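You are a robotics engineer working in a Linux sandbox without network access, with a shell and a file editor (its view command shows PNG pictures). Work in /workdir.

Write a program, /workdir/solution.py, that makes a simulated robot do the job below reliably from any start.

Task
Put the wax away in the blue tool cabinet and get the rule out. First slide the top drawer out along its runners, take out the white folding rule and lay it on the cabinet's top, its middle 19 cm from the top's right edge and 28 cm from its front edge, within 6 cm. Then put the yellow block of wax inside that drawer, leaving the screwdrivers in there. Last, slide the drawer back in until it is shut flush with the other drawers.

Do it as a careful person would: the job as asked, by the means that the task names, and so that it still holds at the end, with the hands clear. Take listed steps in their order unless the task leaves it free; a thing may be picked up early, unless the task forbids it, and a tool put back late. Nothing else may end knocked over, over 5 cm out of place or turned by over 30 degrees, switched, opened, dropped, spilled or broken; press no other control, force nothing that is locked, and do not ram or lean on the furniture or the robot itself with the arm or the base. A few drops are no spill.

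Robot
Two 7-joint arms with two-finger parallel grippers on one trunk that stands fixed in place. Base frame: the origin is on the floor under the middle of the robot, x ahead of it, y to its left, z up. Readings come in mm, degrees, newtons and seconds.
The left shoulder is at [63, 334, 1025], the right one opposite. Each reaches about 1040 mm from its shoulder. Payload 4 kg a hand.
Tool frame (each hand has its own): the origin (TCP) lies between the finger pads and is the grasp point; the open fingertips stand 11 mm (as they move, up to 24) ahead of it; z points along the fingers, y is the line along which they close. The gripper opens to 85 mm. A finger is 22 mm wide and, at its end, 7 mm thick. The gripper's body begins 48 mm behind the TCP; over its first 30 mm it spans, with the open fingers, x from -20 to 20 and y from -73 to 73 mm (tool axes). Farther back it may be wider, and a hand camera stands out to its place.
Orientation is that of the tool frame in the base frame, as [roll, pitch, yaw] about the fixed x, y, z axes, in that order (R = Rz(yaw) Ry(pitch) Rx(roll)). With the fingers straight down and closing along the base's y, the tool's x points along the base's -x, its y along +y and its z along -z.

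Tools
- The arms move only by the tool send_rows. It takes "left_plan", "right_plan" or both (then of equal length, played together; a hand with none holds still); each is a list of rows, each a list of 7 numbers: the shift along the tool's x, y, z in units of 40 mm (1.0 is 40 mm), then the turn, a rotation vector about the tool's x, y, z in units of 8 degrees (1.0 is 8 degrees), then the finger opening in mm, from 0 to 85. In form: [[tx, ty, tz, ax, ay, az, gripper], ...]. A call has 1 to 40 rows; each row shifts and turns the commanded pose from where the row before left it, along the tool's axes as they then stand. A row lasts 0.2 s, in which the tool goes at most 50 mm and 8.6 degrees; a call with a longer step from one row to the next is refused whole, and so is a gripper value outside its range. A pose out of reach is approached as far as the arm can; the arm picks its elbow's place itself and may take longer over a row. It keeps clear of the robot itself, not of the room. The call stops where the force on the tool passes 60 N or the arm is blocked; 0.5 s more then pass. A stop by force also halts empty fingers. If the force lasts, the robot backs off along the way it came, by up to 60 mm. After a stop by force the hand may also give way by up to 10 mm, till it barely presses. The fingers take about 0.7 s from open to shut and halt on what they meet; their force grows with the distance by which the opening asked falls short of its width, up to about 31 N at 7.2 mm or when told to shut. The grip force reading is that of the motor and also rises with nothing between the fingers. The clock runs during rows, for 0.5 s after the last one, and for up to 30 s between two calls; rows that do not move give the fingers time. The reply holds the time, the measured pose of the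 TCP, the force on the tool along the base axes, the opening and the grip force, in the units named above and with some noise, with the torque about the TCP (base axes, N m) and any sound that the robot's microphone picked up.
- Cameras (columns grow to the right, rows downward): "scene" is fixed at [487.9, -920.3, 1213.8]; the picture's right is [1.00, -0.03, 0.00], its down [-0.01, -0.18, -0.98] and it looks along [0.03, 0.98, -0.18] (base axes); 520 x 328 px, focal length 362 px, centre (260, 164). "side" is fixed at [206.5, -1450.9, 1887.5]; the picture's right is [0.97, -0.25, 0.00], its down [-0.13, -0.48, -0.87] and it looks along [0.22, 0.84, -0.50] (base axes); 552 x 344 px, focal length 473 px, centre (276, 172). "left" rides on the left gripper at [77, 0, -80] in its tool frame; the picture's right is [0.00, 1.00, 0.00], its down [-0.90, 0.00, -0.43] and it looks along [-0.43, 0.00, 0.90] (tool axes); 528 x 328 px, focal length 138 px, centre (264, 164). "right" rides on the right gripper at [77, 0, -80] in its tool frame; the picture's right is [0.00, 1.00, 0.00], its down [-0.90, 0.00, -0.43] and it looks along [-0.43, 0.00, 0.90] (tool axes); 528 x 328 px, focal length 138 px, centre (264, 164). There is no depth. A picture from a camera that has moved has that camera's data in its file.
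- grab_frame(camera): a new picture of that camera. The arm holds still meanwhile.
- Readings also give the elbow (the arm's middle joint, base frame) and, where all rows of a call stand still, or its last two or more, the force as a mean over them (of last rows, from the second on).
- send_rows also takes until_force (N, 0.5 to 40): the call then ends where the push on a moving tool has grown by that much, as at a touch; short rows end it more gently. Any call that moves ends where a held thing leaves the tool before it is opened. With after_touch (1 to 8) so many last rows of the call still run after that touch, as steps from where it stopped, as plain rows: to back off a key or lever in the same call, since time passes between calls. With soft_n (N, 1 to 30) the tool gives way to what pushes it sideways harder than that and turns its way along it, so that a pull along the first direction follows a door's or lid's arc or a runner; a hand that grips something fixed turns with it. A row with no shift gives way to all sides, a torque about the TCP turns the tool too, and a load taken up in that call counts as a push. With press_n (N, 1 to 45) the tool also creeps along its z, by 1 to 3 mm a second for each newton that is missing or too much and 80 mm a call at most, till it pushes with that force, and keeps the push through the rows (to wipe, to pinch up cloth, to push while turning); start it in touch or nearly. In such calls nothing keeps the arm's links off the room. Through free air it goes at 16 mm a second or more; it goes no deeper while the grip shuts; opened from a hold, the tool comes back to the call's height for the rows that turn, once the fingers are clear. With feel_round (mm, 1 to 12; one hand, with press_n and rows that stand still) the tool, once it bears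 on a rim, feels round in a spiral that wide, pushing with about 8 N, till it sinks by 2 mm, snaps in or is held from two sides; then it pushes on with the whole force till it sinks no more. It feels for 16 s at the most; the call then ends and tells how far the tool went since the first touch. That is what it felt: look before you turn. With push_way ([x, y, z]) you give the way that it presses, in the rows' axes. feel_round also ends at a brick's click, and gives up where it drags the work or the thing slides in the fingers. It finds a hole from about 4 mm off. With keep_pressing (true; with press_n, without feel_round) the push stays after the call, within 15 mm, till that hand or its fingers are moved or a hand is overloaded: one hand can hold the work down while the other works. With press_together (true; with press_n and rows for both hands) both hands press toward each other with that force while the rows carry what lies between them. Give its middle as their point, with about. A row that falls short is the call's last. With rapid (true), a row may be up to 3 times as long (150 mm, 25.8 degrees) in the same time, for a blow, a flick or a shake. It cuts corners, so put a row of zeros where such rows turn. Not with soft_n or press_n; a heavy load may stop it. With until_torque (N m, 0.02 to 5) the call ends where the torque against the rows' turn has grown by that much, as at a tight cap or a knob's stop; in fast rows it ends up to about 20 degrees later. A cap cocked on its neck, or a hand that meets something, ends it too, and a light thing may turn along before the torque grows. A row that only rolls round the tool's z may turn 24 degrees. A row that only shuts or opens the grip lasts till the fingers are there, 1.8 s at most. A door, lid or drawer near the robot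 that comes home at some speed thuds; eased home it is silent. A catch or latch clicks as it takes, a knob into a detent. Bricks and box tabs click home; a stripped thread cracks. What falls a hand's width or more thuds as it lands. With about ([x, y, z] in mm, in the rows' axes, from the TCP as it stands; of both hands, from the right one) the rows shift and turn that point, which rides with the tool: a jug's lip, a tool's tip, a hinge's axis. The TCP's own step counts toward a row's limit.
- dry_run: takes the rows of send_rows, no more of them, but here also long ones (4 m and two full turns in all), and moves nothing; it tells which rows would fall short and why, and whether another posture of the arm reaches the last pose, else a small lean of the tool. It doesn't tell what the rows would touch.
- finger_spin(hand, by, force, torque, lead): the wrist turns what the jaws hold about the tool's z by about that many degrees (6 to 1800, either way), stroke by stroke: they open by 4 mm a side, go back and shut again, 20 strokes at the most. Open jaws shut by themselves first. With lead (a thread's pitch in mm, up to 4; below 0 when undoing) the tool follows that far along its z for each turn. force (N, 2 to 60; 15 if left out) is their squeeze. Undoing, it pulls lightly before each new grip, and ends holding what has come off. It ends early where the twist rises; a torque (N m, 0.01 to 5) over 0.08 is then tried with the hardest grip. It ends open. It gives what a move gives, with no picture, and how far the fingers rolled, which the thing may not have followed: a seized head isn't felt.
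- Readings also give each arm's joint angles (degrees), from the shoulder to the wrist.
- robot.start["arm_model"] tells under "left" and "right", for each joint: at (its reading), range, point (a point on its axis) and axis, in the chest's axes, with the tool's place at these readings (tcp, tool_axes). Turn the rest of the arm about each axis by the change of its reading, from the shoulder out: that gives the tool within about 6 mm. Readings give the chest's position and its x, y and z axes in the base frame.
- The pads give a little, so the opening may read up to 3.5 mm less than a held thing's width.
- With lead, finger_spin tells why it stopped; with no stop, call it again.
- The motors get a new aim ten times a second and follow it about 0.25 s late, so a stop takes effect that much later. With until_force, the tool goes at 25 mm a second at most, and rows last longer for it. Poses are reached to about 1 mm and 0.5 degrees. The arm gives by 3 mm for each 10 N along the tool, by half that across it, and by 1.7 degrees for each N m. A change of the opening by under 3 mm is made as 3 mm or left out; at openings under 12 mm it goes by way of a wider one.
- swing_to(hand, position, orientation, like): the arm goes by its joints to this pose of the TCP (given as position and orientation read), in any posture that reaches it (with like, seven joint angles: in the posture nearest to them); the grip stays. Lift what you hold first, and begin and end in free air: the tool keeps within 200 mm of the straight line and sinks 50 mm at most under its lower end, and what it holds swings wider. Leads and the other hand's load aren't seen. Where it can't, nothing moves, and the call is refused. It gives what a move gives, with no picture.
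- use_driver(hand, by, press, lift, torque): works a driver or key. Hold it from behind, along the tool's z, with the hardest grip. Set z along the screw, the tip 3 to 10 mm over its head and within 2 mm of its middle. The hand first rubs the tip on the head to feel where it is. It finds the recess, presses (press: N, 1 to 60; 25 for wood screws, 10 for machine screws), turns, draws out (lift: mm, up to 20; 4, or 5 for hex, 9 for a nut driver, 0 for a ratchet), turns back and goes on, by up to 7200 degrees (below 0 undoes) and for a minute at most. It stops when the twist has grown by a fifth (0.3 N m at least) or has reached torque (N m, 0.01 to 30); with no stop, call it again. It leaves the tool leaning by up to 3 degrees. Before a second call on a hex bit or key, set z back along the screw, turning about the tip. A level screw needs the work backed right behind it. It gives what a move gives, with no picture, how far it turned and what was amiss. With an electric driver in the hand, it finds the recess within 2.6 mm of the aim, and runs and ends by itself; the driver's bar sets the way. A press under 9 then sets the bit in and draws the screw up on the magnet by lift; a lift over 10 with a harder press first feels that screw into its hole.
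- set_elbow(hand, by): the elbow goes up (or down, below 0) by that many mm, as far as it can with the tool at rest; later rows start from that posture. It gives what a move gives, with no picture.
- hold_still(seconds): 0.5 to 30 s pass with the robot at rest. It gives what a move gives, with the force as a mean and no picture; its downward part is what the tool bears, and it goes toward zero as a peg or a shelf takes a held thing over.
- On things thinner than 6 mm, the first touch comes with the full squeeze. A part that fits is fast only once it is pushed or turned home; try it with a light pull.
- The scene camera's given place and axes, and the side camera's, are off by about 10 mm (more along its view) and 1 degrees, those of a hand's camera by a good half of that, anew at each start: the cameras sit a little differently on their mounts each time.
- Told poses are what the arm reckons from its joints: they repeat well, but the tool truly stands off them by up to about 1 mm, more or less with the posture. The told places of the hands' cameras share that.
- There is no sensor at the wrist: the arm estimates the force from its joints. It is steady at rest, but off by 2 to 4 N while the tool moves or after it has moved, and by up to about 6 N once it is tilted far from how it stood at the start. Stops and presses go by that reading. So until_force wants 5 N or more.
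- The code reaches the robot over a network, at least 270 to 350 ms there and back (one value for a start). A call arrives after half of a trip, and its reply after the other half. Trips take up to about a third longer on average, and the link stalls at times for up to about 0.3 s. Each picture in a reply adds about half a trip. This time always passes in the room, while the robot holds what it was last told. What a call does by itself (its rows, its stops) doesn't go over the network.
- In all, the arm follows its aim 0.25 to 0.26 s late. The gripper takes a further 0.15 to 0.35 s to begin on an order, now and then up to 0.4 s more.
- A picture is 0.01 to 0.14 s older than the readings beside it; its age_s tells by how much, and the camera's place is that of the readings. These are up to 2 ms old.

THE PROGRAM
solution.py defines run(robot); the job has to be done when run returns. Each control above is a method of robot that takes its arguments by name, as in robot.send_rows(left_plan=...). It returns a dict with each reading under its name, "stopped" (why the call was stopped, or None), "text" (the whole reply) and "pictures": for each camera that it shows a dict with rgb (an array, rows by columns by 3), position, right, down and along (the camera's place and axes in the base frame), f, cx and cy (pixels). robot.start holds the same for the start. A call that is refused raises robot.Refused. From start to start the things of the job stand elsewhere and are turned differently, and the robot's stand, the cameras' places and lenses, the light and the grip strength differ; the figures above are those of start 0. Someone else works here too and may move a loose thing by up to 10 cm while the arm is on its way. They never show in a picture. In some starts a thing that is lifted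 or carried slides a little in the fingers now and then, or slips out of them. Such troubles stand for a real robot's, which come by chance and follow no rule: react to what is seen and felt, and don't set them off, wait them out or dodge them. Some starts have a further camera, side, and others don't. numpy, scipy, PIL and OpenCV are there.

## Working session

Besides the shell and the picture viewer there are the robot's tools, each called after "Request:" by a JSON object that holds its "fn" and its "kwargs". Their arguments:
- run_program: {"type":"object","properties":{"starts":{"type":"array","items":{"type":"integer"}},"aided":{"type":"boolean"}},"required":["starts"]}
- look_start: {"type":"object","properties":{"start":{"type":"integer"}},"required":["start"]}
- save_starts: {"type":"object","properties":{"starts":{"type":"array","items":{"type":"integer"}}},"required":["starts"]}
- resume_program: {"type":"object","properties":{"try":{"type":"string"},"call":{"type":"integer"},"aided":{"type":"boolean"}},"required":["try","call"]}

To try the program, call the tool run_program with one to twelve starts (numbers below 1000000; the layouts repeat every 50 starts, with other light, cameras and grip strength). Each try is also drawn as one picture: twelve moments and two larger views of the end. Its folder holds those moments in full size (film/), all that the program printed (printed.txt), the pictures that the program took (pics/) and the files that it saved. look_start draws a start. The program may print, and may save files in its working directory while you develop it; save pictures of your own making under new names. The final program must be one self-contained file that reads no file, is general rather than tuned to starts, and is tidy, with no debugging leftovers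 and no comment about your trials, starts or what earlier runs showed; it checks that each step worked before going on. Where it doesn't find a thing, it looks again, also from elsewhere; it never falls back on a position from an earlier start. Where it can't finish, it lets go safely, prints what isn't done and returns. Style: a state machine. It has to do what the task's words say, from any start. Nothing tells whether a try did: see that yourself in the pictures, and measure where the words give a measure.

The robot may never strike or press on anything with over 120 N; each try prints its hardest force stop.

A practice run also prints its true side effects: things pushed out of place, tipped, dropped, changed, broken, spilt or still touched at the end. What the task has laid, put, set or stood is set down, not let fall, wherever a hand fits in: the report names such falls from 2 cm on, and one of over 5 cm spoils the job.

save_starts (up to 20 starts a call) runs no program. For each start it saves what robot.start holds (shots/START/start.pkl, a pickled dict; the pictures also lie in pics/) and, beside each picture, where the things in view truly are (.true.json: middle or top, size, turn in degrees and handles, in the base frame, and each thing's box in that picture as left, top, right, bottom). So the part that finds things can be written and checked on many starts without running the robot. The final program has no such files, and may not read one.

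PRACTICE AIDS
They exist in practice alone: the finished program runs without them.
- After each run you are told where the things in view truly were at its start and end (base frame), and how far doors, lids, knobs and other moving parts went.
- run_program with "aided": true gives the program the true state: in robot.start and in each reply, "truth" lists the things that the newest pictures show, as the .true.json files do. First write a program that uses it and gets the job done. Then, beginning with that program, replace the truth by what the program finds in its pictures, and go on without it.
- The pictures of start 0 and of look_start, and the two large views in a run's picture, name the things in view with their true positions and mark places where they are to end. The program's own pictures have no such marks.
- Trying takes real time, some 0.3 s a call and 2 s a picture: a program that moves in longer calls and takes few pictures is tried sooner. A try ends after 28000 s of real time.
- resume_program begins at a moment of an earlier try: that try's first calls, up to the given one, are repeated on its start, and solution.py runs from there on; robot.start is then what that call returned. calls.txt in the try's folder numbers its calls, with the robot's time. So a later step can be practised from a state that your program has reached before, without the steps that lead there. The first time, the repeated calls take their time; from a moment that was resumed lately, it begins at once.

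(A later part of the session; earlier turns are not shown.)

View /workdir/runs/035_start1039/film.png

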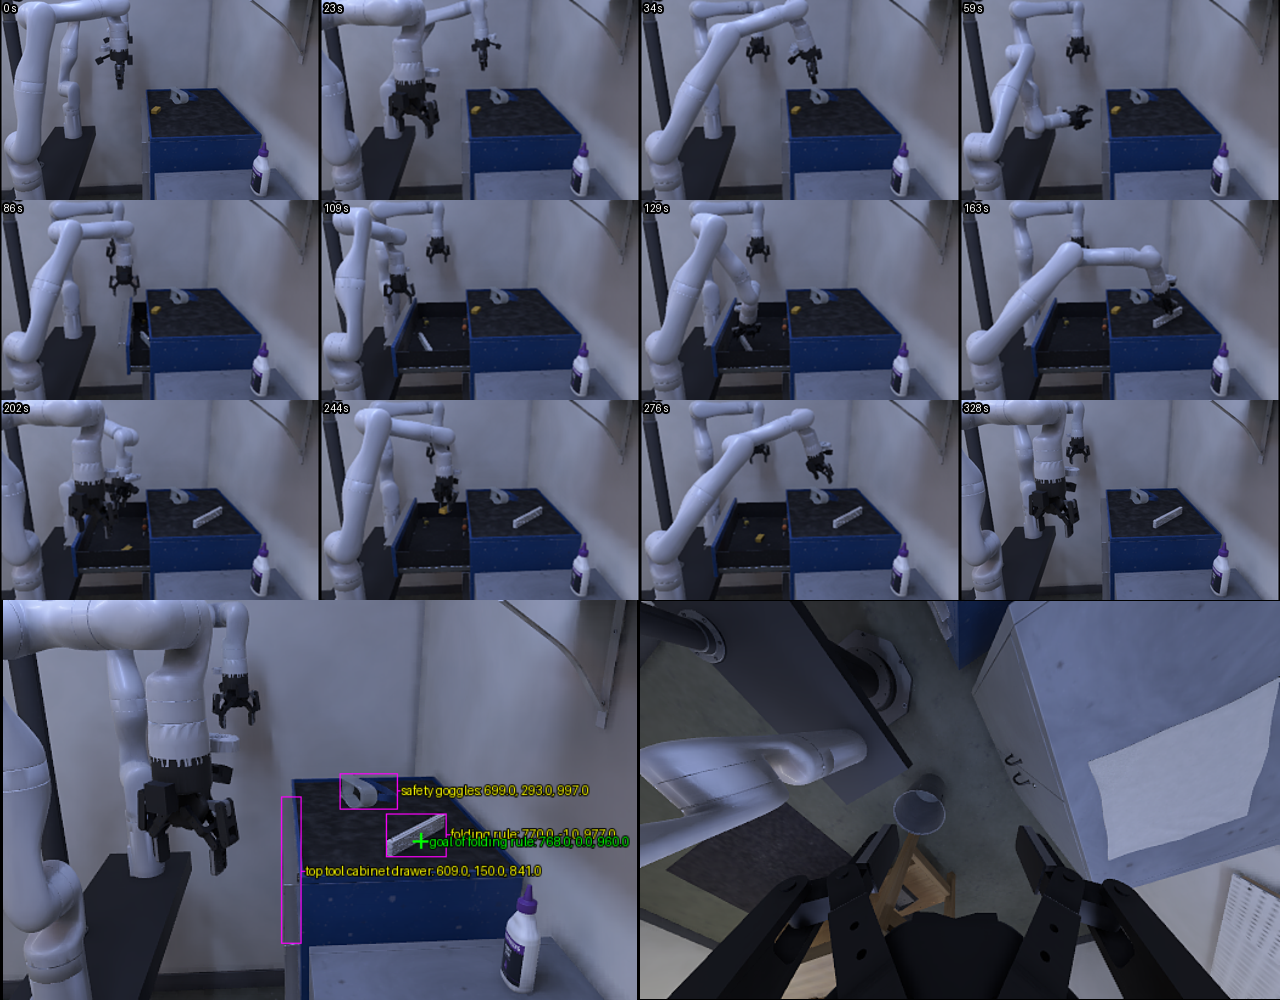

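```bash
cd /workdir && sed -n 1130,1656p solution.py
```

```text
        grip = replace(grip, opening=grip.width + RELEASE_MARGIN)
        options = []
        for tilt in SIDE_TILTS if kind is WAX else (0,):
            tilting = turn(np.cross(grip.held[:3, 1], Z), tilt)
            tilting = shift(z=-size[2] / 2 - apply(tilting, CUBE * size)[:, 2].min()) @ tilting
            for cost, place in places:
                tool = place @ tilting @ grip.held
                jaws_level = abs(place[2] @ grip.held[:, 1]) < 0.5
                if jaws_level and model.within_span(tool):
                    cost += 1.5 * abs(tilt) + abs(model.to_polar(tool)[5] - roll) / 25
                    options.append((cost, grip, tool, kind, size))
        plans = []
        for reach in itertools.islice(cheapest_first(options, self.reach), 4):
            cost, path = self.route(pose, joints, reach.ends, grip.outline(size), CARRY_STEP)
            if path:
                reach.cost += cost
                plans.append((reach, path))
            if cost < 10:
                break
        return min(plans, key=lambda plan: plan[0].cost, default=None)


def cost_of(option):
    return option[0]


def distrust(pose, tried):
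    """A cost for each pose like this one that has been tried before."""
    return 25 * sum(max(gap(pose, other)) < 15 for other in tried)


def cheapest_first(options, work_out):
    """Work the options out in the order of their first cost, and yield them by their full cost."""
    ready = []
    for option in sorted(options, key=cost_of):
        while ready and ready[0].cost <= option[0] + 2:
            yield ready.pop(0)
        if reach := work_out(*option):
            ready = sorted(ready + [reach], key=lambda each: each.cost)
    yield from ready


def plan_taking(planners, kind, thing, places, tried):
    """The easiest reach for taking the thing such that it can be set down; or None.

    Grasps like those that have failed are tried last.
    """
    def work_out(cost, planner, grip):
        pose = thing.pose @ grip.taken
        return planner.reach(cost + distrust(pose, tried), grip, pose, kind, thing.size)

    options = [(grip.cost, planner, grip) for grip in grips(tuple(thing.size)) for planner in planners]
    best_cost, best = BLOCKED, None
    for count, taking in enumerate(cheapest_first(options, work_out)):
        if best and (count > 16 + (best_cost - taking.cost) / 4 or taking.cost + 5 > best_cost):
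            break
        hover, planner = taking.way[-1], taking.planner
        placing = planner.plan_placing(hover, planner.arm.model.posture(hover), taking.grip,
                                       kind, thing.size, places)
        if placing and taking.cost + placing[0].cost < best_cost:
            best_cost, best = taking.cost + placing[0].cost, taking
    return best


def plan_dragging(planners, kind, thing, drag, tried):
    """The easiest reach for bearing on the thing such that it can be dragged; or None."""
    def work_out(cost, planner, touch):
        pose = thing.pose @ touch.taken
        end = planner.reach(cost + distrust(pose, tried), touch, drag @ pose, kind, thing.size)
        return end and planner.reach(end.cost, touch, pose, kind, thing.size)

    options = [(touch.cost, planner, touch) for touch in touches(thing.size) for planner in planners]
    return next(cheapest_first(options, work_out), None)


def plan_rail_grip(planners, cabinet, tried):
    """The arm and the pose for pinching the shut drawer's rail from the front; or None."""
    options, outline = [], hand_outline(RAIL_OPENING)
    for planner, y, yaw, roll in itertools.product(
            planners, range(-240, 241, 40), range(-50, 51, 10), (90, -90)):
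        model = planner.arm.model
        pose = (cabinet.frame @ shift(RAIL_FRONT_X - 2, y, RAIL_Z)
                @ turn(Y, 10) @ turn(Z, yaw) @ turn(Y, 90) @ turn(Z, roll))
        pulled = cabinet.slide(-AJAR - 45) @ pose
        postures = [model.posture(pose), model.posture(pulled)]
        slack = min(map(model.slack, postures))
        if slack > 4 and apply(pulled, -WRIST_LENGTH * Z)[0] > 50:
            twist = max(abs(joints[4]) for joints in postures)
            rolling = abs(model.to_polar(pose)[5] - model.to_polar(planner.arm.pose)[5])
            swept = np.vstack([apply(each, outline) for each in line(pose, pulled)])
            room = min(clearance(apply(pose, outline[outline[:, 2] < -60]), cabinet.drawer_front(0)),
                       clearance(swept, planner.other_bulk))
            cost = twist / 5 + (abs(y) + rolling) / 100 - min(slack, 15) + max(0, AMPLE_ROOM - room)
            options.append((cost + distrust(pose, tried), (planner, pose)))
    return min(options, key=cost_of, default=(None, None))[1]


def plan_stroke(planners, cabinet, attitudes, openings, tried):
    """The arm and the pose for leading the drawer from above between two openings; or None.

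    The attitudes, in the cabinet's frame, and the pose returned are those at the shut drawer.
    """
    options = []
    for planner, y, attitude in itertools.product(planners, range(-240, 241, 30), attitudes):
        model, pose = planner.arm.model, cabinet.frame @ shift(y=y) @ attitude
        cost = abs(y) / 40 + gap(planner.arm.pose, pose)[0] / 100 + distrust(pose, tried)
        for opening, height in itertools.product(openings, (0, 130)):
            end = shift(z=height) @ cabinet.slide(-opening) @ pose
            room = clearance(apply(end, hand_outline(WIDE_OPEN)), planner.other_bulk + [cabinet.mat])
            cost += model.strain(model.posture(end)) + max(0, 40 - room)
        if cost < BLOCKED:
            options.append((cost, (planner, pose)))
    return min(options, key=cost_of, default=(None, None))[1]


# ---------------------------------------------------------------------------- the job

class State(Enum):
    """Each state is carried out by the Job's method of that name, which returns the next one."""
    SURVEY = auto()
    CRACK_DRAWER = auto()
    DRAW_OUT = auto()
    TAKE_STOCK = auto()
    PICK_UP = auto()
    DRAG_FREE = auto()
    SET_DOWN = auto()
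    SHUT_DRAWER = auto()
    RECOVER = auto()
    WITHDRAW = auto()
    END = auto()


@dataclass
class Load:
    """What is in the hand, and by how much it may have slid down in the fingers."""
    kind: Kind
    thing: Thing
    grip: Grip
    leeway: float = 0.0


def require(condition, otherwise):
    if not condition:
        raise Setback(otherwise)
    return condition


class Job:
    def __init__(self, robot):
        self.robot = robot
        self.arms = [Arm(robot, hand) for hand in HANDS]
        self.cabinet, self.view = None, None
        self.planners, self.planner = [], None
        self.wanted, self.load = None, None
        self.laid, self.tried = set(), []
        self.done = {RULE: False, WAX: False, "shut": False}
        self.setbacks = 0

    def run(self):
        state = State.SURVEY
        while state is not State.END and self.setbacks <= SETBACKS_ALLOWED + 2:
            try:
                state = getattr(self, state.name.lower())()
            except (Setback, self.robot.Refused) as setback:
                print(f"{state.name}: {setback}")
                self.setbacks += 1
                state = State.RECOVER if self.setbacks < SETBACKS_ALLOWED else State.WITHDRAW
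        complaints = {RULE: "the rule isn't in its place on the top",
                      WAX: "the wax isn't in the drawer", "shut": "the drawer hasn't been shut"}
        undone = [complaints[step] for step, done in self.done.items() if not done]
        print("Not done: " + "; ".join(undone) + "." if undone else "The job is done.")

    # ------------------------------------------------------------------------ states

    def survey(self):
        """Find the cabinet, then measure it and the hands' cameras from above its top."""
        frame = None
        if not self.setbacks:
            frame = spot_cabinet([View(self.robot.start["pictures"][arm.hand], screens=arm.fingers())
                                  for arm in self.arms])
        for arm in self.arms:
            arm.park()
        if frame is None:
            frame = self.look_around()
        views = {}
        for arm, other_arm in zip(self.arms, self.arms[::-1]):
            other_arm.park()
            y = np.clip(apply(inverse(frame), arm.model.shoulder)[1], -130, 130)
            roll = np.sign(arm.model.to_polar(arm.pose)[5])
            views[arm.hand] = []
            for spot, angle in (((130, y), 135), ((170, 0), 70), ((100, y / 2), 0)):
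                arm.travel(arm.model.viewpoint(apply(frame, (*spot, SURVEY_Z)), roll * angle))
                arm.raise_elbow()
                views[arm.hand].append(arm.view(other_arm.model.parked_bulk()))
        frame, mounts = require(measure_cabinet(views, frame), "the cabinet's rim wasn't made out")
        self.cabinet = Cabinet(frame)
        for arm in self.arms:
            arm.mount = mounts[arm.hand]
            for view in views[arm.hand]:
                self.cabinet.observe(view, [WAX])
        self.planners = [Planner(self.cabinet, *pair) for pair in (self.arms, self.arms[::-1])]
        self.planner = self.planners[-1]
        return State.CRACK_DRAWER

    def crack_drawer(self):
        """Pinch the rail from the front and pull the drawer out from under the top."""
        cabinet = self.cabinet
        planner, shut_pose = require(plan_rail_grip(self.planners, cabinet, self.tried),
                                     "the rail is out of reach")
        self.tried.append(shut_pose)
        pinch = cabinet.slide(-cabinet.opening) @ shut_pose
        arm, before = self.use(planner), cabinet.slide(-60) @ pinch
        arm.flip_wrist(before)
        arm.travel(shift(z=120) @ before)
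        arm.opening = RAIL_OPENING
        arm.move(before, 16)
        arm.settle(before)
        arm.ease([pinch])
        arm.grip(0, soft_n=5)
        require(abs(arm.width - RAIL_HEIGHT) < 9, "the fingers have missed the rail")
        self.pull_to(AJAR, shut_pose)
        self.clear_hand()
        return State.DRAW_OUT

    def draw_out(self):
        """Clamp the rail and the panel from above, and draw the drawer out as far as there is room."""
        cabinet = self.cabinet
        widest = cabinet.widest_opening([arm.model.shoulder for arm in self.arms])
        thickness = PANEL_BACK_X - RAIL_FRONT_X
        attitudes = [shift(RAIL_FRONT_X + thickness / 2, 0, RAIL_Z + 3) @ turn(Z, yaw) @ FINGERS_DOWN
                     for yaw in (90, -90)]
        planner, shut_pose = require(
            plan_stroke(self.planners, cabinet, attitudes, (cabinet.opening, widest), self.tried),
            "the drawer's front is out of reach")
        self.tried.append(shut_pose)
        arm = self.use(planner)
        self.go([shift(z=140) @ cabinet.slide(-cabinet.opening) @ shut_pose], WIDE_OPEN)
        cabinet.set_opening(self.see_opening())
        require(cabinet.opening > AJAR / 2, "the drawer hasn't come out")
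        clamp = cabinet.slide(-cabinet.opening) @ shut_pose
        arm.run(through(arm.pose, [shift(z=120) @ clamp, shift(z=50) @ clamp], 20))
        arm.ease([clamp])
        arm.grip(0, soft_n=5)
        require(abs(arm.width - thickness) < 10, "the fingers have missed the drawer")
        self.pull_to(widest, shut_pose, beyond=20 * cabinet.cramped)
        self.clear_hand()
        self.visit(*next(self.viewpoints(cabinet.tray)))
        return State.TAKE_STOCK

    def take_stock(self):
        """See where the rule and the wax are, and choose the first that isn't in its place."""
        cabinet, seen = self.cabinet, self.look()
        for kind, origin in ((RULE, TRAY_Z), (WAX, MAT_Z)):
            if self.done[kind] and kind not in seen and WAX not in self.laid:
                continue  # It will be looked at again before the drawer is shut.
            last_z = cabinet.things[kind].floor.z if kind in cabinet.things else origin
            floors = sorted((cabinet.mat, cabinet.tray), key=lambda floor: floor.z != last_z)
            viewpoints = itertools.chain(*zip(*map(self.viewpoints, floors)))
            self.done[kind] = False
            while kind not in seen:
                self.visit(*require(next(viewpoints, None), f"the {kind.name} is nowhere to be seen"))
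                seen.update(self.look())
            # A thing that has merely fallen into its place is set down anew while tries are left.
            fallen = kind not in self.laid and self.setbacks < SETBACKS_ALLOWED - 4
            if fallen or not cabinet.in_place(kind):
                self.wanted = kind
                return State.PICK_UP
            self.done[kind] = True
        return State.SHUT_DRAWER

    def pick_up(self):
        """Go down to the wanted thing, grip it and lift it."""
        cabinet, kind = self.cabinet, self.wanted
        thing = cabinet.things[kind]
        reach = plan_taking(self.planners, kind, thing, cabinet.places(kind, thing), self.tried)
        if reach is None:
            return State.DRAG_FREE
        reach = self.approach(reach, kind)
        arm, grip = self.planner.arm, reach.grip
        arm.ease(reach.way[LAST_STEPS::-1])
        self.laid.discard(kind)
        cabinet.things[kind].seen_from = np.inf
        arm.grip(0)
        excess = arm.width - grip.width
        require(-6 < excess < 6 + 25 * abs(arm.pose[2, 1]), f"the fingers have missed the {kind.name}")
        if excess > 4:
            grip = replace(grip, held=grip.taken)  # It hasn't squared up with the tilted fingers.
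        self.load = Load(kind, cabinet.things.pop(kind), grip)
        arm.ease(reach.way[1:])
        require(self.holding(), f"the {kind.name} has slipped out")
        self.tried.pop()
        return State.SET_DOWN

    def drag_free(self):
        """Bear lightly on a thing that has no room for the fingers, and slide it into the open."""
        cabinet, kind = self.cabinet, self.wanted
        drag = cabinet.drag_to_the_open(cabinet.things[kind])
        reach = plan_dragging(self.planners, kind, cabinet.things[kind], drag, self.tried)
        if not cabinet.cramped and (reach is None or self.setbacks > SETBACKS_ALLOWED / 2):
            cabinet.cramped = True
            return State.DRAW_OUT
        reach = self.approach(require(reach, f"no hand can get at the {kind.name}"), kind)
        arm, before = self.planner.arm, cabinet.things[kind]
        require(arm.touch_down(reach.way), f"the fingers have missed the {kind.name}")
        arm.run([arm.pose] * 5 + line(arm.pose, drag @ arm.pose, 5),
                press_n=8, push_way=(-Z @ arm.pose[:3, :3]).tolist())
        self.clear_hand()
        after = self.look([kind]).get(kind)
        require(after and gap(after.pose, before.pose)[0] > 15, f"the {kind.name} hasn't come along")
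        return State.TAKE_STOCK

    def set_down(self):
        """Carry the load to its place, lower it till it bears, and let go."""
        cabinet, arm, load = self.cabinet, self.planner.arm, self.load
        arm.raise_elbow()
        plan = self.planner.plan_placing(arm.pose, arm.joints, load.grip, load.kind, load.thing.size,
                                         cabinet.places(load.kind, load.thing))
        if not plan:
            self.unload()
            raise Setback(f"the {load.kind.name} can't be brought to its place in this grip")
        reach, path = plan
        place = reach.way[0]
        arm.run(path)
        arm.ease(reach.way[LAST_STEPS:][::-1])
        require(self.holding(), f"the {load.kind.name} has slipped out")
        arm.touch_down(reach.way)
        require(self.holding(), f"the {load.kind.name} has slipped out")
        load.leeway += 16
        require(arm.pose[2, 3] - place[2, 3] < load.leeway, f"the {load.kind.name} bears too soon")
        # The lower finger of a tilted hand sinks as it opens.
        dip = RELEASE_MARGIN / 2 * abs(place[2, 1])
        if dip > 1:
            arm.move(shift(z=dip) @ arm.pose)
        arm.grip(reach.grip.opening)
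        floor = cabinet.mat if load.kind is RULE else cabinet.tray
        cabinet.things[load.kind] = Thing(place @ inverse(load.grip.held), load.thing.size, floor)
        self.laid.add(load.kind)
        self.load = None
        arm.ease([pose for pose in reach.way if pose[2, 3] > arm.pose[2, 3]])
        arm.grip(WIDE_OPEN)
        return State.TAKE_STOCK

    def shut_drawer(self):
        """Push the rail with the shut fingers till the drawer is home, and see that it is flush."""
        cabinet = self.cabinet
        attitude = shift(RAIL_FRONT_X - FINGER_WIDTH / 2, 0, RAIL_Z + 8) @ turn(Z, 180) @ FINGERS_DOWN
        planner, home = require(
            plan_stroke(self.planners, cabinet, [attitude], (cabinet.opening + 20, 0), self.tried),
            "the drawer's front is out of reach")
        self.tried.append(home)
        arm, before = self.use(planner), cabinet.slide(-cabinet.opening - 20) @ home
        self.go([shift(z=120) @ before, before, home], 0)
        arm.ease([before])
        stopped = arm.send(line(arm.pose, cabinet.slide(-15) @ home, 10), until_force=22)
        stopped = stopped or arm.send(line(arm.pose, cabinet.slide(15) @ home, 1.5), until_force=16)
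        cabinet.follow_hand(arm.pose, home)
        arm.move(cabinet.slide(-25) @ arm.pose, 10)
        require(stopped and cabinet.opening < 6, "the drawer hasn't gone home")
        self.clear_hand()
        self.go([arm.model.viewpoint(apply(cabinet.frame, (-60, 0, 1080)), 0)], WIDE_OPEN)
        cabinet.set_opening(max(0.0, self.see_opening()))
        require(cabinet.opening < 8, "the drawer isn't flush")
        self.done["shut"] = True
        return State.WITHDRAW

    def recover(self):
        """Get the hand back into free air, and take the job up where it stands."""
        if self.cabinet is None:
            return State.SURVEY
        self.planner.arm.pause()
        self.clear_hand()
        widest = self.cabinet.widest_opening([arm.model.shoulder for arm in self.arms])
        if self.load:
            return State.SET_DOWN
        if self.done[RULE] and self.done[WAX]:
            return State.WITHDRAW if self.done["shut"] else State.SHUT_DRAWER
        if self.cabinet.opening <= AJAR / 2:
            return State.CRACK_DRAWER
        return State.DRAW_OUT if self.cabinet.opening < widest - 12 else State.TAKE_STOCK

    def withdraw(self):
        """Set down whatever is still held, and take the hands away."""
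        if self.planner:
            if self.holding():
                self.unload()
            self.clear_hand()
        for arm in self.arms:
            arm.park()
        return State.END

    # ------------------------------------------------------------------------ moving

    def use(self, planner):
        """Hand the work over to this planner's arm."""
        planner.other_arm.park()
        self.planner = planner
        return planner.arm

    def go(self, waypoints, opening):
        """Take the empty hand to the first waypoint, in a posture fit for the further ones."""
        arm = self.planner.arm
        arm.raise_elbow()
        _, path = self.planner.route(arm.pose, arm.joints, waypoints, hand_outline(opening))
        if not path:
            arm.park()
            _, path = self.planner.route(arm.pose, arm.joints, waypoints, hand_outline(opening))
        arm.opening = opening
        arm.run(require(path, f"the {arm.hand} arm finds no way"))
        arm.settle(waypoints[0])
        arm.raise_elbow()

    def visit(self, planner, pose):
        self.use(planner)
        self.go([pose], WIDE_OPEN)

    def approach(self, reach, kind):
        """Come close over the thing, looking twice on the way; returns the corrected reach."""
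        self.tried.append(reach.way[0])
        arm = self.use(reach.planner)
        self.go(reach.ends, WIDE_OPEN)
        reach = self.aim_again(reach, kind)
        arm.grip(reach.grip.opening)
        arm.ease(reach.way[LAST_STEPS:][::-1])
        return self.aim_again(reach, kind)

    def pull_to(self, opening, shut_pose, beyond=0):
        """Pull the gripped drawer along its runners, then creep up to the opening, or beyond it.

        At a touch the drawer is eased back, so that it rests against nothing.
        """
        cabinet, arm = self.cabinet, self.planner.arm
        width = arm.width
        try:
            arm.move(cabinet.slide(min(0, cabinet.opening - opening + 8)) @ arm.pose, 12, soft_n=8)
            cabinet.follow_hand(arm.pose, shut_pose)
            end = cabinet.slide(cabinet.opening - opening - beyond) @ arm.pose
            if arm.send(line(arm.pose, end, 1.5), until_force=12):
                arm.move(cabinet.slide(3) @ arm.pose)
        finally:
            cabinet.follow_hand(arm.pose, shut_pose)
        require(arm.width > width - 8, "the fingers have slipped off the drawer")

    def holding(self):
        return self.load is not None and self.planner.arm.width > 8

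    def unload(self):
        """Lower the load onto whatever is below it, and let go."""
        arm = self.planner.arm
        arm.send(line(arm.pose, shift(z=TRAY_Z - arm.pose[2, 3]) @ arm.pose, 3), until_force=8)
        arm.grip(self.load.grip.opening)
        self.load = None

    def clear_hand(self):
        """Let go of all but a load, and come up into free air by the roomiest way."""
        arm = self.planner.arm
        if self.load and not self.holding():
            opening, self.load = self.load.grip.opening, None
            self.cabinet.last_fall = arm.pose[:3, 3]
            arm.grip(opening)
        elif not self.load and arm.opening == 0 and arm.width > 3:
            arm.grip(min(round(arm.width) + 30, WIDE_OPEN))
        load = self.load
        outline = load.grip.outline(load.thing.size) if load else hand_outline(arm.opening)
        if apply(arm.pose, outline)[:, 2].min() < HOVER_Z - 10:
            way = self.cabinet.way_up(arm.pose, outline)
            if arm.joints[5] < 0:
                way = [arm.pose, self.cabinet.slide(-45) @ arm.pose,
                       shift(z=130) @ self.cabinet.slide(-35) @ arm.pose]
            arm.ease(way[1:])
        if arm.joints[5] < 0:
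            arm.flip_wrist(arm.pose)

    # ------------------------------------------------------------------------ looking

    def look_around(self):
        """Search for the cabinet with the room's camera and both hands' cameras."""
        views = [View(self.robot.grab_frame(camera="scene")["pictures"]["scene"])]
        for arm in self.arms:
            for bearing in (15, -25):
                arm.travel(arm.model.from_polar([arm.model.side * bearing, 450, 1250, 0, -30, 0]))
                views.append(arm.view([]))
            arm.park()
        frame = spot_cabinet(views)
        require(frame is not None, "the cabinet is nowhere to be seen")
        return frame

    def look(self, kinds=(RULE, WAX)):
        """The things of these kinds that the working hand's camera shows now."""
        self.view = self.planner.arm.view(self.planner.other_bulk)
        return self.cabinet.observe(self.view, kinds)

    def see_opening(self):
        opening = measure_opening(self.planner.arm.view([]), self.cabinet.frame, self.cabinet.opening)
        require(opening is not None, "the drawer's front isn't to be seen")
        return opening

    def viewpoints(self, floor):
        """Arms and poses for looking over a floor, beginning with the arm at work."""
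        front = -self.cabinet.opening
        if floor.z == MAT_Z:
            stations = [((170, y, 1140), roll) for y, roll in ((-70, 0), (-170, 60), (120, -60))]
        else:  # From over the drawer's front the camera also sees under the top.
            stations = [((front / 2 - 30, -70, 1100), 0),
                        ((front, -150, 1050), 110), ((front, 90, 1050), -110)]
        for planner in sorted(self.planners, key=lambda each: each is not self.planner):
            for spot, roll in stations:
                yield planner, planner.arm.model.viewpoint(apply(self.cabinet.frame, spot), roll)

    def aim_again(self, reach, kind):
        """Look at the thing once more, and correct the reach for where it is now."""
        before = self.cabinet.things[kind]
        thing = self.look([kind]).get(kind)
        if thing is None and silhouette(self.view, before)[1] < 0.4:
            return reach  # From here its place is hidden.
        require(thing, f"the {kind.name} isn't seen where it was")
        if gap(thing.pose, before.pose)[1] > 90:
            thing.pose = thing.pose @ turn(Z, 180)
        pose = thing.pose @ reach.grip.taken
        distance, angle = gap(pose, reach.way[0])
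        require(distance < 15 and angle < 10 and np.array_equal(before.size, thing.size),
                f"the {kind.name} lies elsewhere now")
        return require(self.planner.reach(0, reach.grip, pose, kind, thing.size),
                       f"there is no room at the {kind.name}")


def run(robot):
    Job(robot).run()
```

View /workdir/runs/035_start1045/film.png

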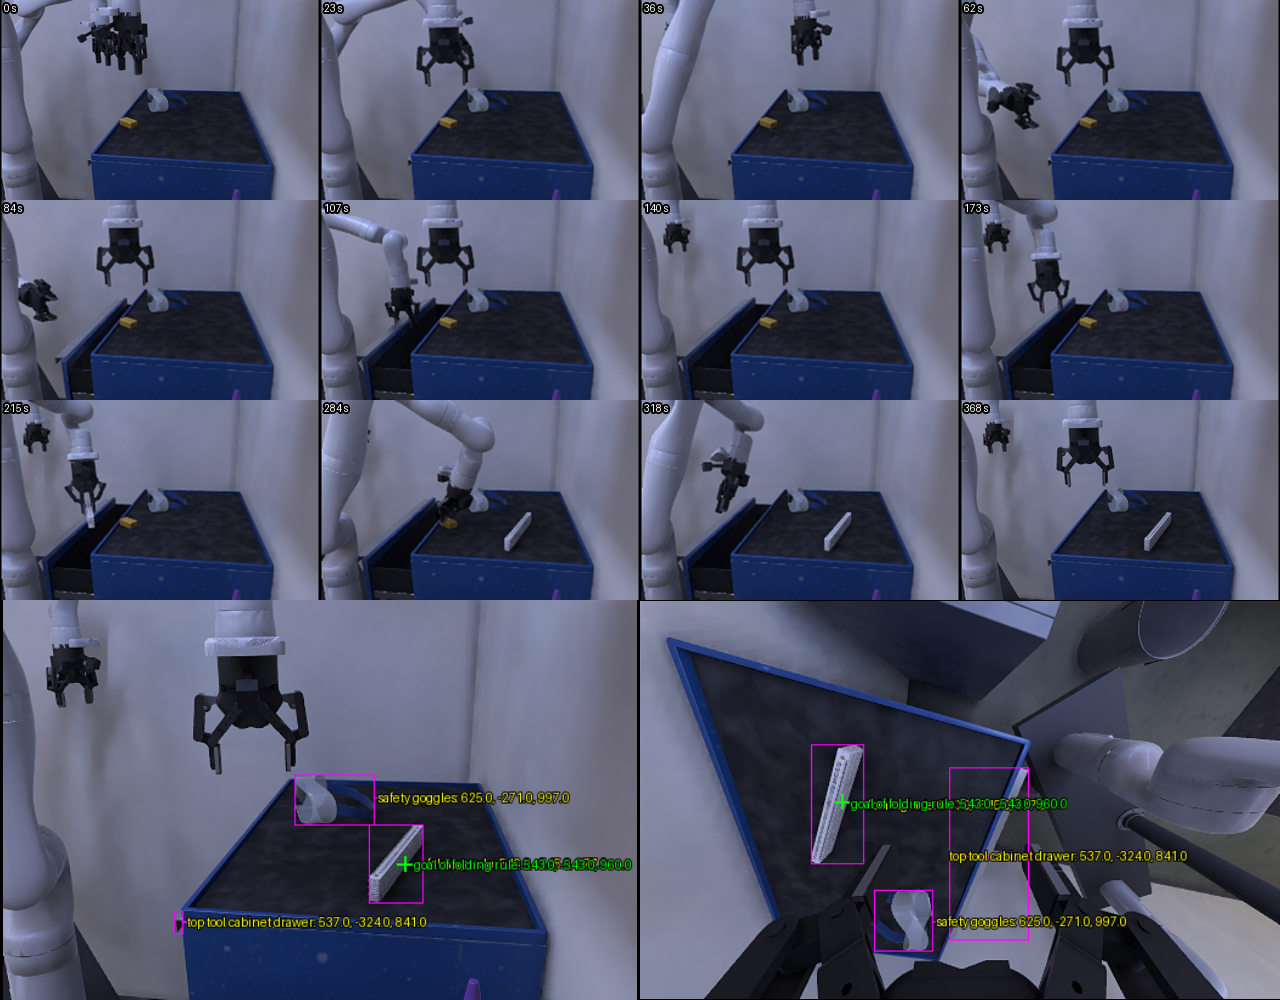

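View /workdir/runs/035_start1027/film.png

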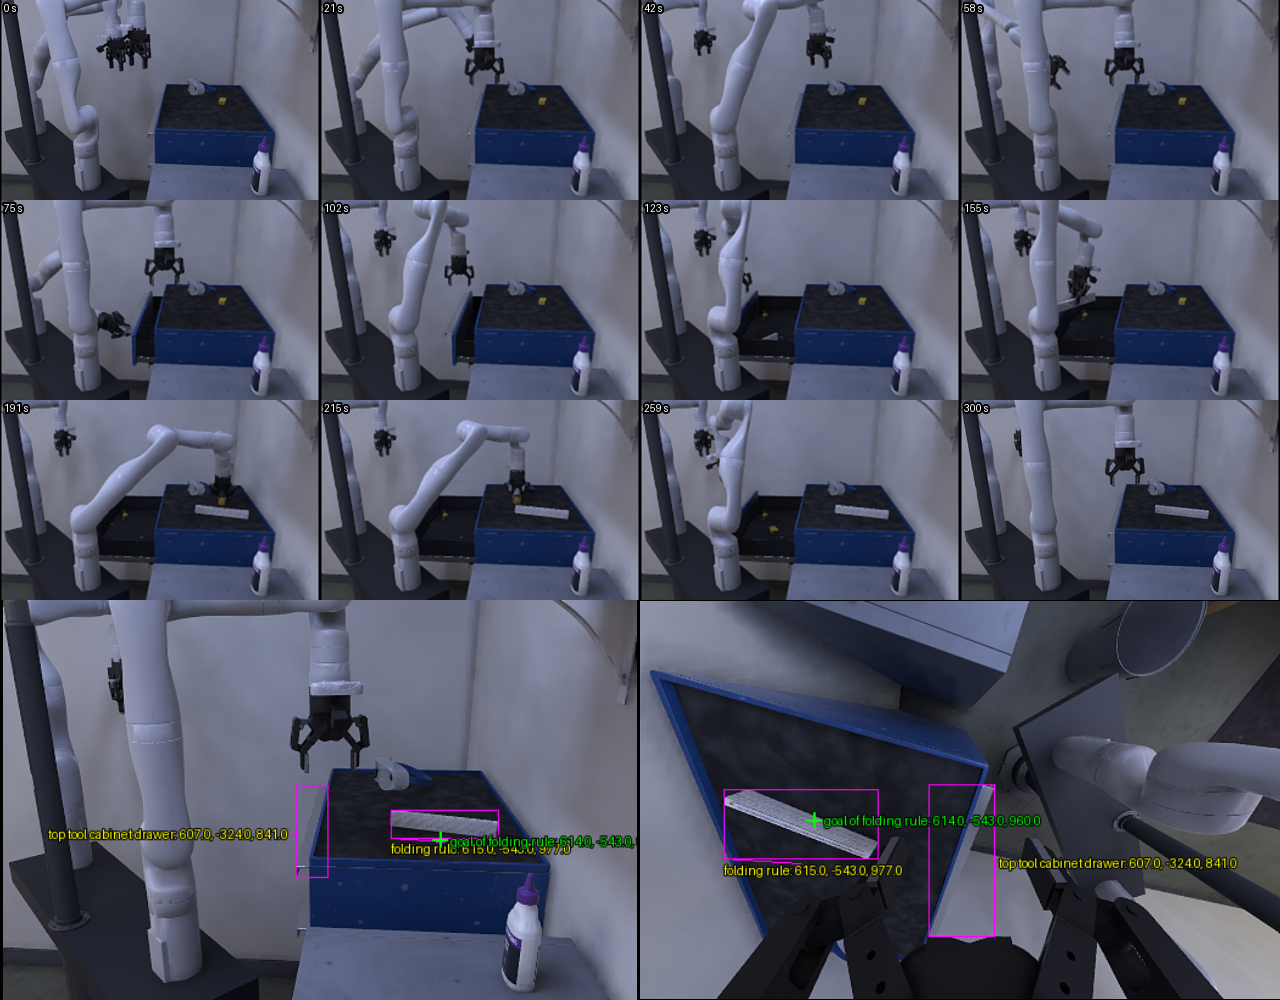

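View /workdir/runs/035_start1018/film.png

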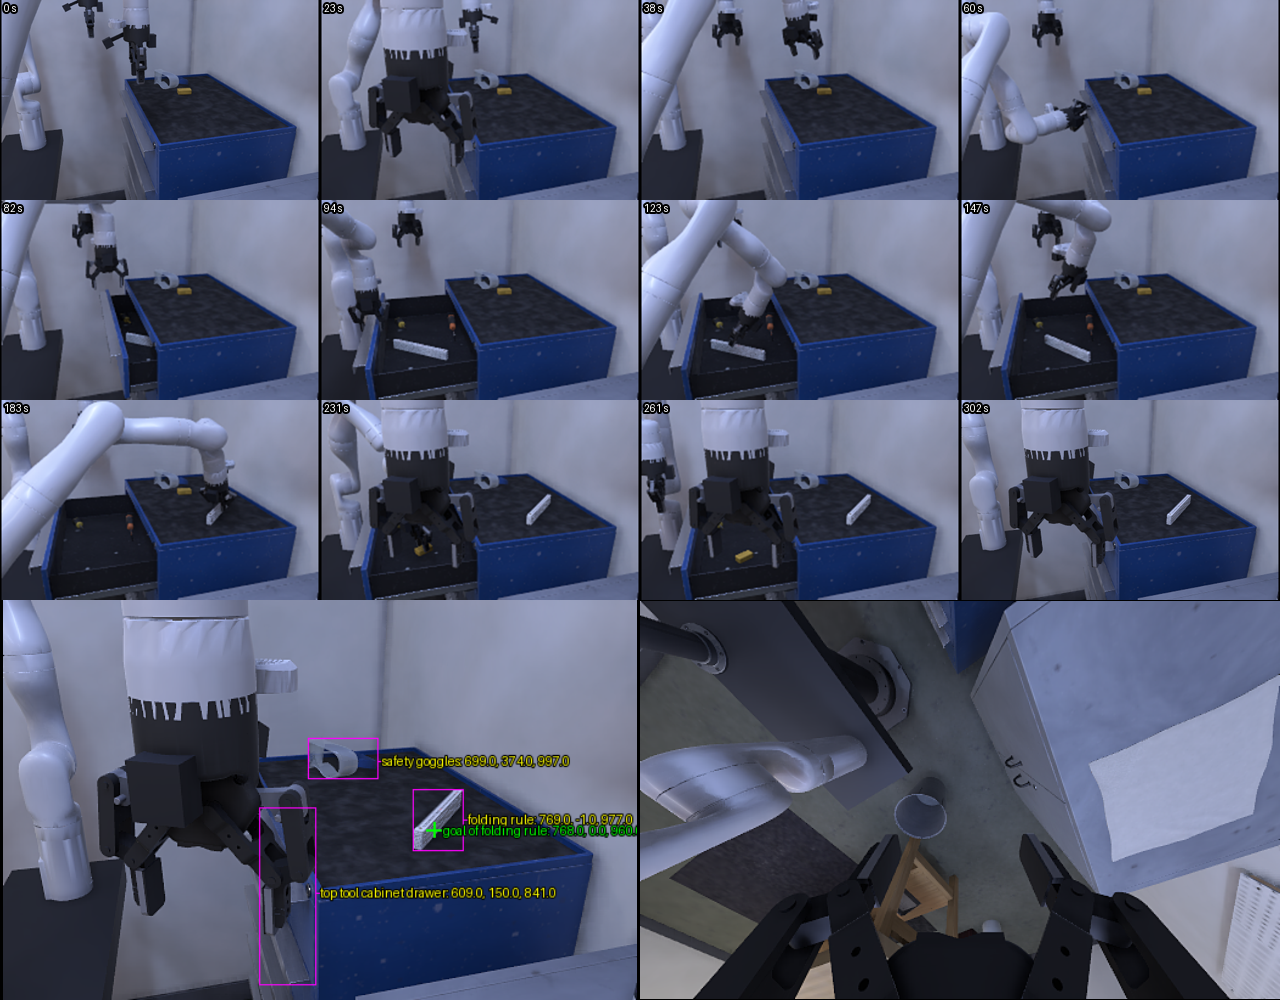

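```bash
cd /workdir && cat dev/slips.py; cat dev/m.py; ls runs/035_start1018/pics runs/035_start1018/film; grep -n "last_fall" -B6 -A8 solution.py | sed -n 1,90p
```

```text
import sys,re,glob,numpy as np
for f in sorted(sum([glob.glob(f'/workdir/runs/{a}*/printed.txt') for a in sys.argv[1:]],[])):
  L=open(f).read().split('\n'); w=0
  for i,l in enumerate(L):
    if 'FRAME' in l:
        m=re.match(r'\s*FRAME \[\s*(\S+)\s+(\S+?)\s*\] (\S+)',l); cx,cy,a=map(float,m.groups()); a=np.radians(a)
    if l.startswith('    ') and 'grip<pick_up' in l: w=l.split(' w ')[1].split()[0]; t0=float(l.split()[0])
    if l.startswith('    ') and 'held thing left' in l:
        p=np.array(l.split()[3].split(','),float); d=p[:2]-(cx,cy); k='rule' if float(w)<20 else 'wax|rule'
        nxt=next((m.group(0) for x in L[i:] if 'SEEN' in x for m in [re.search(('rule' if float(w)<20 else 'wax')+r' \[.*?\] yaw \d+ m[\d.]+ (\[.*?\])?',x)] if m),'')
        print(f.split('/')[-2],w,round(float(l.split()[0])-t0,1),l.split()[2],round(d@(np.cos(a),np.sin(a))+230),round(d@(-np.sin(a),np.cos(a))),p[2],'->',re.sub(r'\s+',' ',nxt))
import sys,cv2,numpy as np,pickle,glob
# montage: m.py cols scale gamma files...
cols,sc,gm=int(sys.argv[1]),float(sys.argv[2]),float(sys.argv[3]); ims=[]
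for f in sys.argv[4:]:
    im=list(pickle.load(open(f,'rb'))['pictures'].values())[0]['rgb'][...,::-1] if f.endswith('pkl') else cv2.imread(f)
    im=cv2.resize(((im/255.)**gm*255).astype('u1'),(int(528*sc),int(328*sc)),interpolation=cv2.INTER_CUBIC if sc>=1 else cv2.INTER_AREA)
    cv2.putText(im,f.replace('runs/','').replace('shot_','')[:-4],(3,im.shape[0]-5),0,.42,(0,255,255),1); ims.append(im)
while len(ims)%cols: ims.append(ims[0]*0)
cv2.imwrite('view/z.png',np.vstack([np.hstack(ims[k:k+cols]) for k in range(0,len(ims),cols)]))
runs/035_start1018/film:
00_0s.png
01_23s.png
02_38s.png
03_60s.png
04_82s.png
05_94s.png
06_123s.png
07_147s.png
08_183s.png
09_231s.png
10_261s.png
11_302s.png

runs/035_start1018/pics:
000_left.json
000_left.png
000_right.json
000_right.png
000_scene.json
000_scene.png
000_side.json
000_side.png
007_left.json
007_left.png
009_left.json
009_left.png
012_left.json
012_left.png
017_right.json
017_right.png
019_right.json
019_right.png
022_right.json
022_right.png
042_right.json
042_right.png
054_right.json
054_right.png
057_right.json
057_right.png
061_right.json
061_right.png
069_right.json
069_right.png
072_right.json
072_right.png
076_right.json
076_right.png
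088_right.json
088_right.png
093_left.json
093_left.png
096_left.json
096_left.png
109_left.json
109_left.png
112_left.json
112_left.png
123_left.json
123_left.png
841-    """Where the cabinet stands, how far its top drawer is out, and what is in the way."""
842-
843-    def __init__(self, frame):
844-        self.frame = frame
845-        self.mat = Mat(frame)
846-        self.things = {}
847:        self.last_fall = self.mat.area.middle
848-        self.cramped = False
849-        self.set_opening(0.0)
850-
851-    def set_opening(self, opening):
852-        self.opening = opening
853-        self.tray = Tray(self.frame, opening)
854-        drawer = self.frame @ shift(-opening)
855-        half, top = TOP_WIDTH / 2, (TOP_UNDERSIDE_Z, RIM_Z)
--
960-            spots = [(abs(x) / 10 + abs(y + 100) / 40, (middle + x, y))
961-                     for x in (0, 12, 24, 36) for y in (-190, -100, -10)]
962-        others = [floor] + [thing for other, thing in self.things.items() if other is not kind]
963-        footprint = Box(np.eye(4), size * (1, 1, 0.01)).surface(20)
964-        roll_costs = {0: 0}
965-        if kind is WAX and size[2] > size[1]:
966:            back = np.copysign(RIGHTING_ROLL, (thing.middle - self.last_fall) @ thing.pose[:3, 1])
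967-            roll_costs = {back: 0, -back: 60, 0: 200}
968-        places = []
969-        for (cost, spot), yaw, roll in itertools.product(spots, range(0, 360, 15), roll_costs):
970-            height = apply(turn(X, roll), CUBE * size)[:, 2].max()
971-            pose = self.frame @ shift(*spot, floor.z + height) @ turn(Z, yaw) @ turn(X, roll)
972-            room = clearance(apply(pose, footprint), others)
973-            crowding = max(0, 130 - room) / 6 + 3 * max(0, 30 - room)
974-            nearness = 2 * max(0, 80 - gap(pose, thing.pose)[0])
--
1581-
1582-    def clear_hand(self):
1583-        """Let go of all but a load, and come up into free air by the roomiest way."""
1584-        arm = self.planner.arm
1585-        if self.load and not self.holding():
1586-            opening, self.load = self.load.grip.opening, None
1587:            self.cabinet.last_fall = arm.pose[:3, 3]
1588-            arm.grip(opening)
1589-        elif not self.load and arm.opening == 0 and arm.width > 3:
1590-            arm.grip(min(round(arm.width) + 30, WIDE_OPEN))
1591-        load = self.load
1592-        outline = load.grip.outline(load.thing.size) if load else hand_outline(arm.opening)
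1593-        if apply(arm.pose, outline)[:, 2].min() < HOVER_Z - 10:
1594-            way = self.cabinet.way_up(arm.pose, outline)
1595-            if arm.joints[5] < 0:
```

```bash
cd /workdir && cp solution.py final_v3.py
fs=""; for s in 1004 1031 1002 1013 1022 1048; do d=runs/035_start$s; fs="$fs $(ls $d/pics/*.png | tail -2 | head -1) $(ls $d/film/11_*)"; done; python dev/m.py 4 0.75 0.8 $fs
```

```text
(no output)
```

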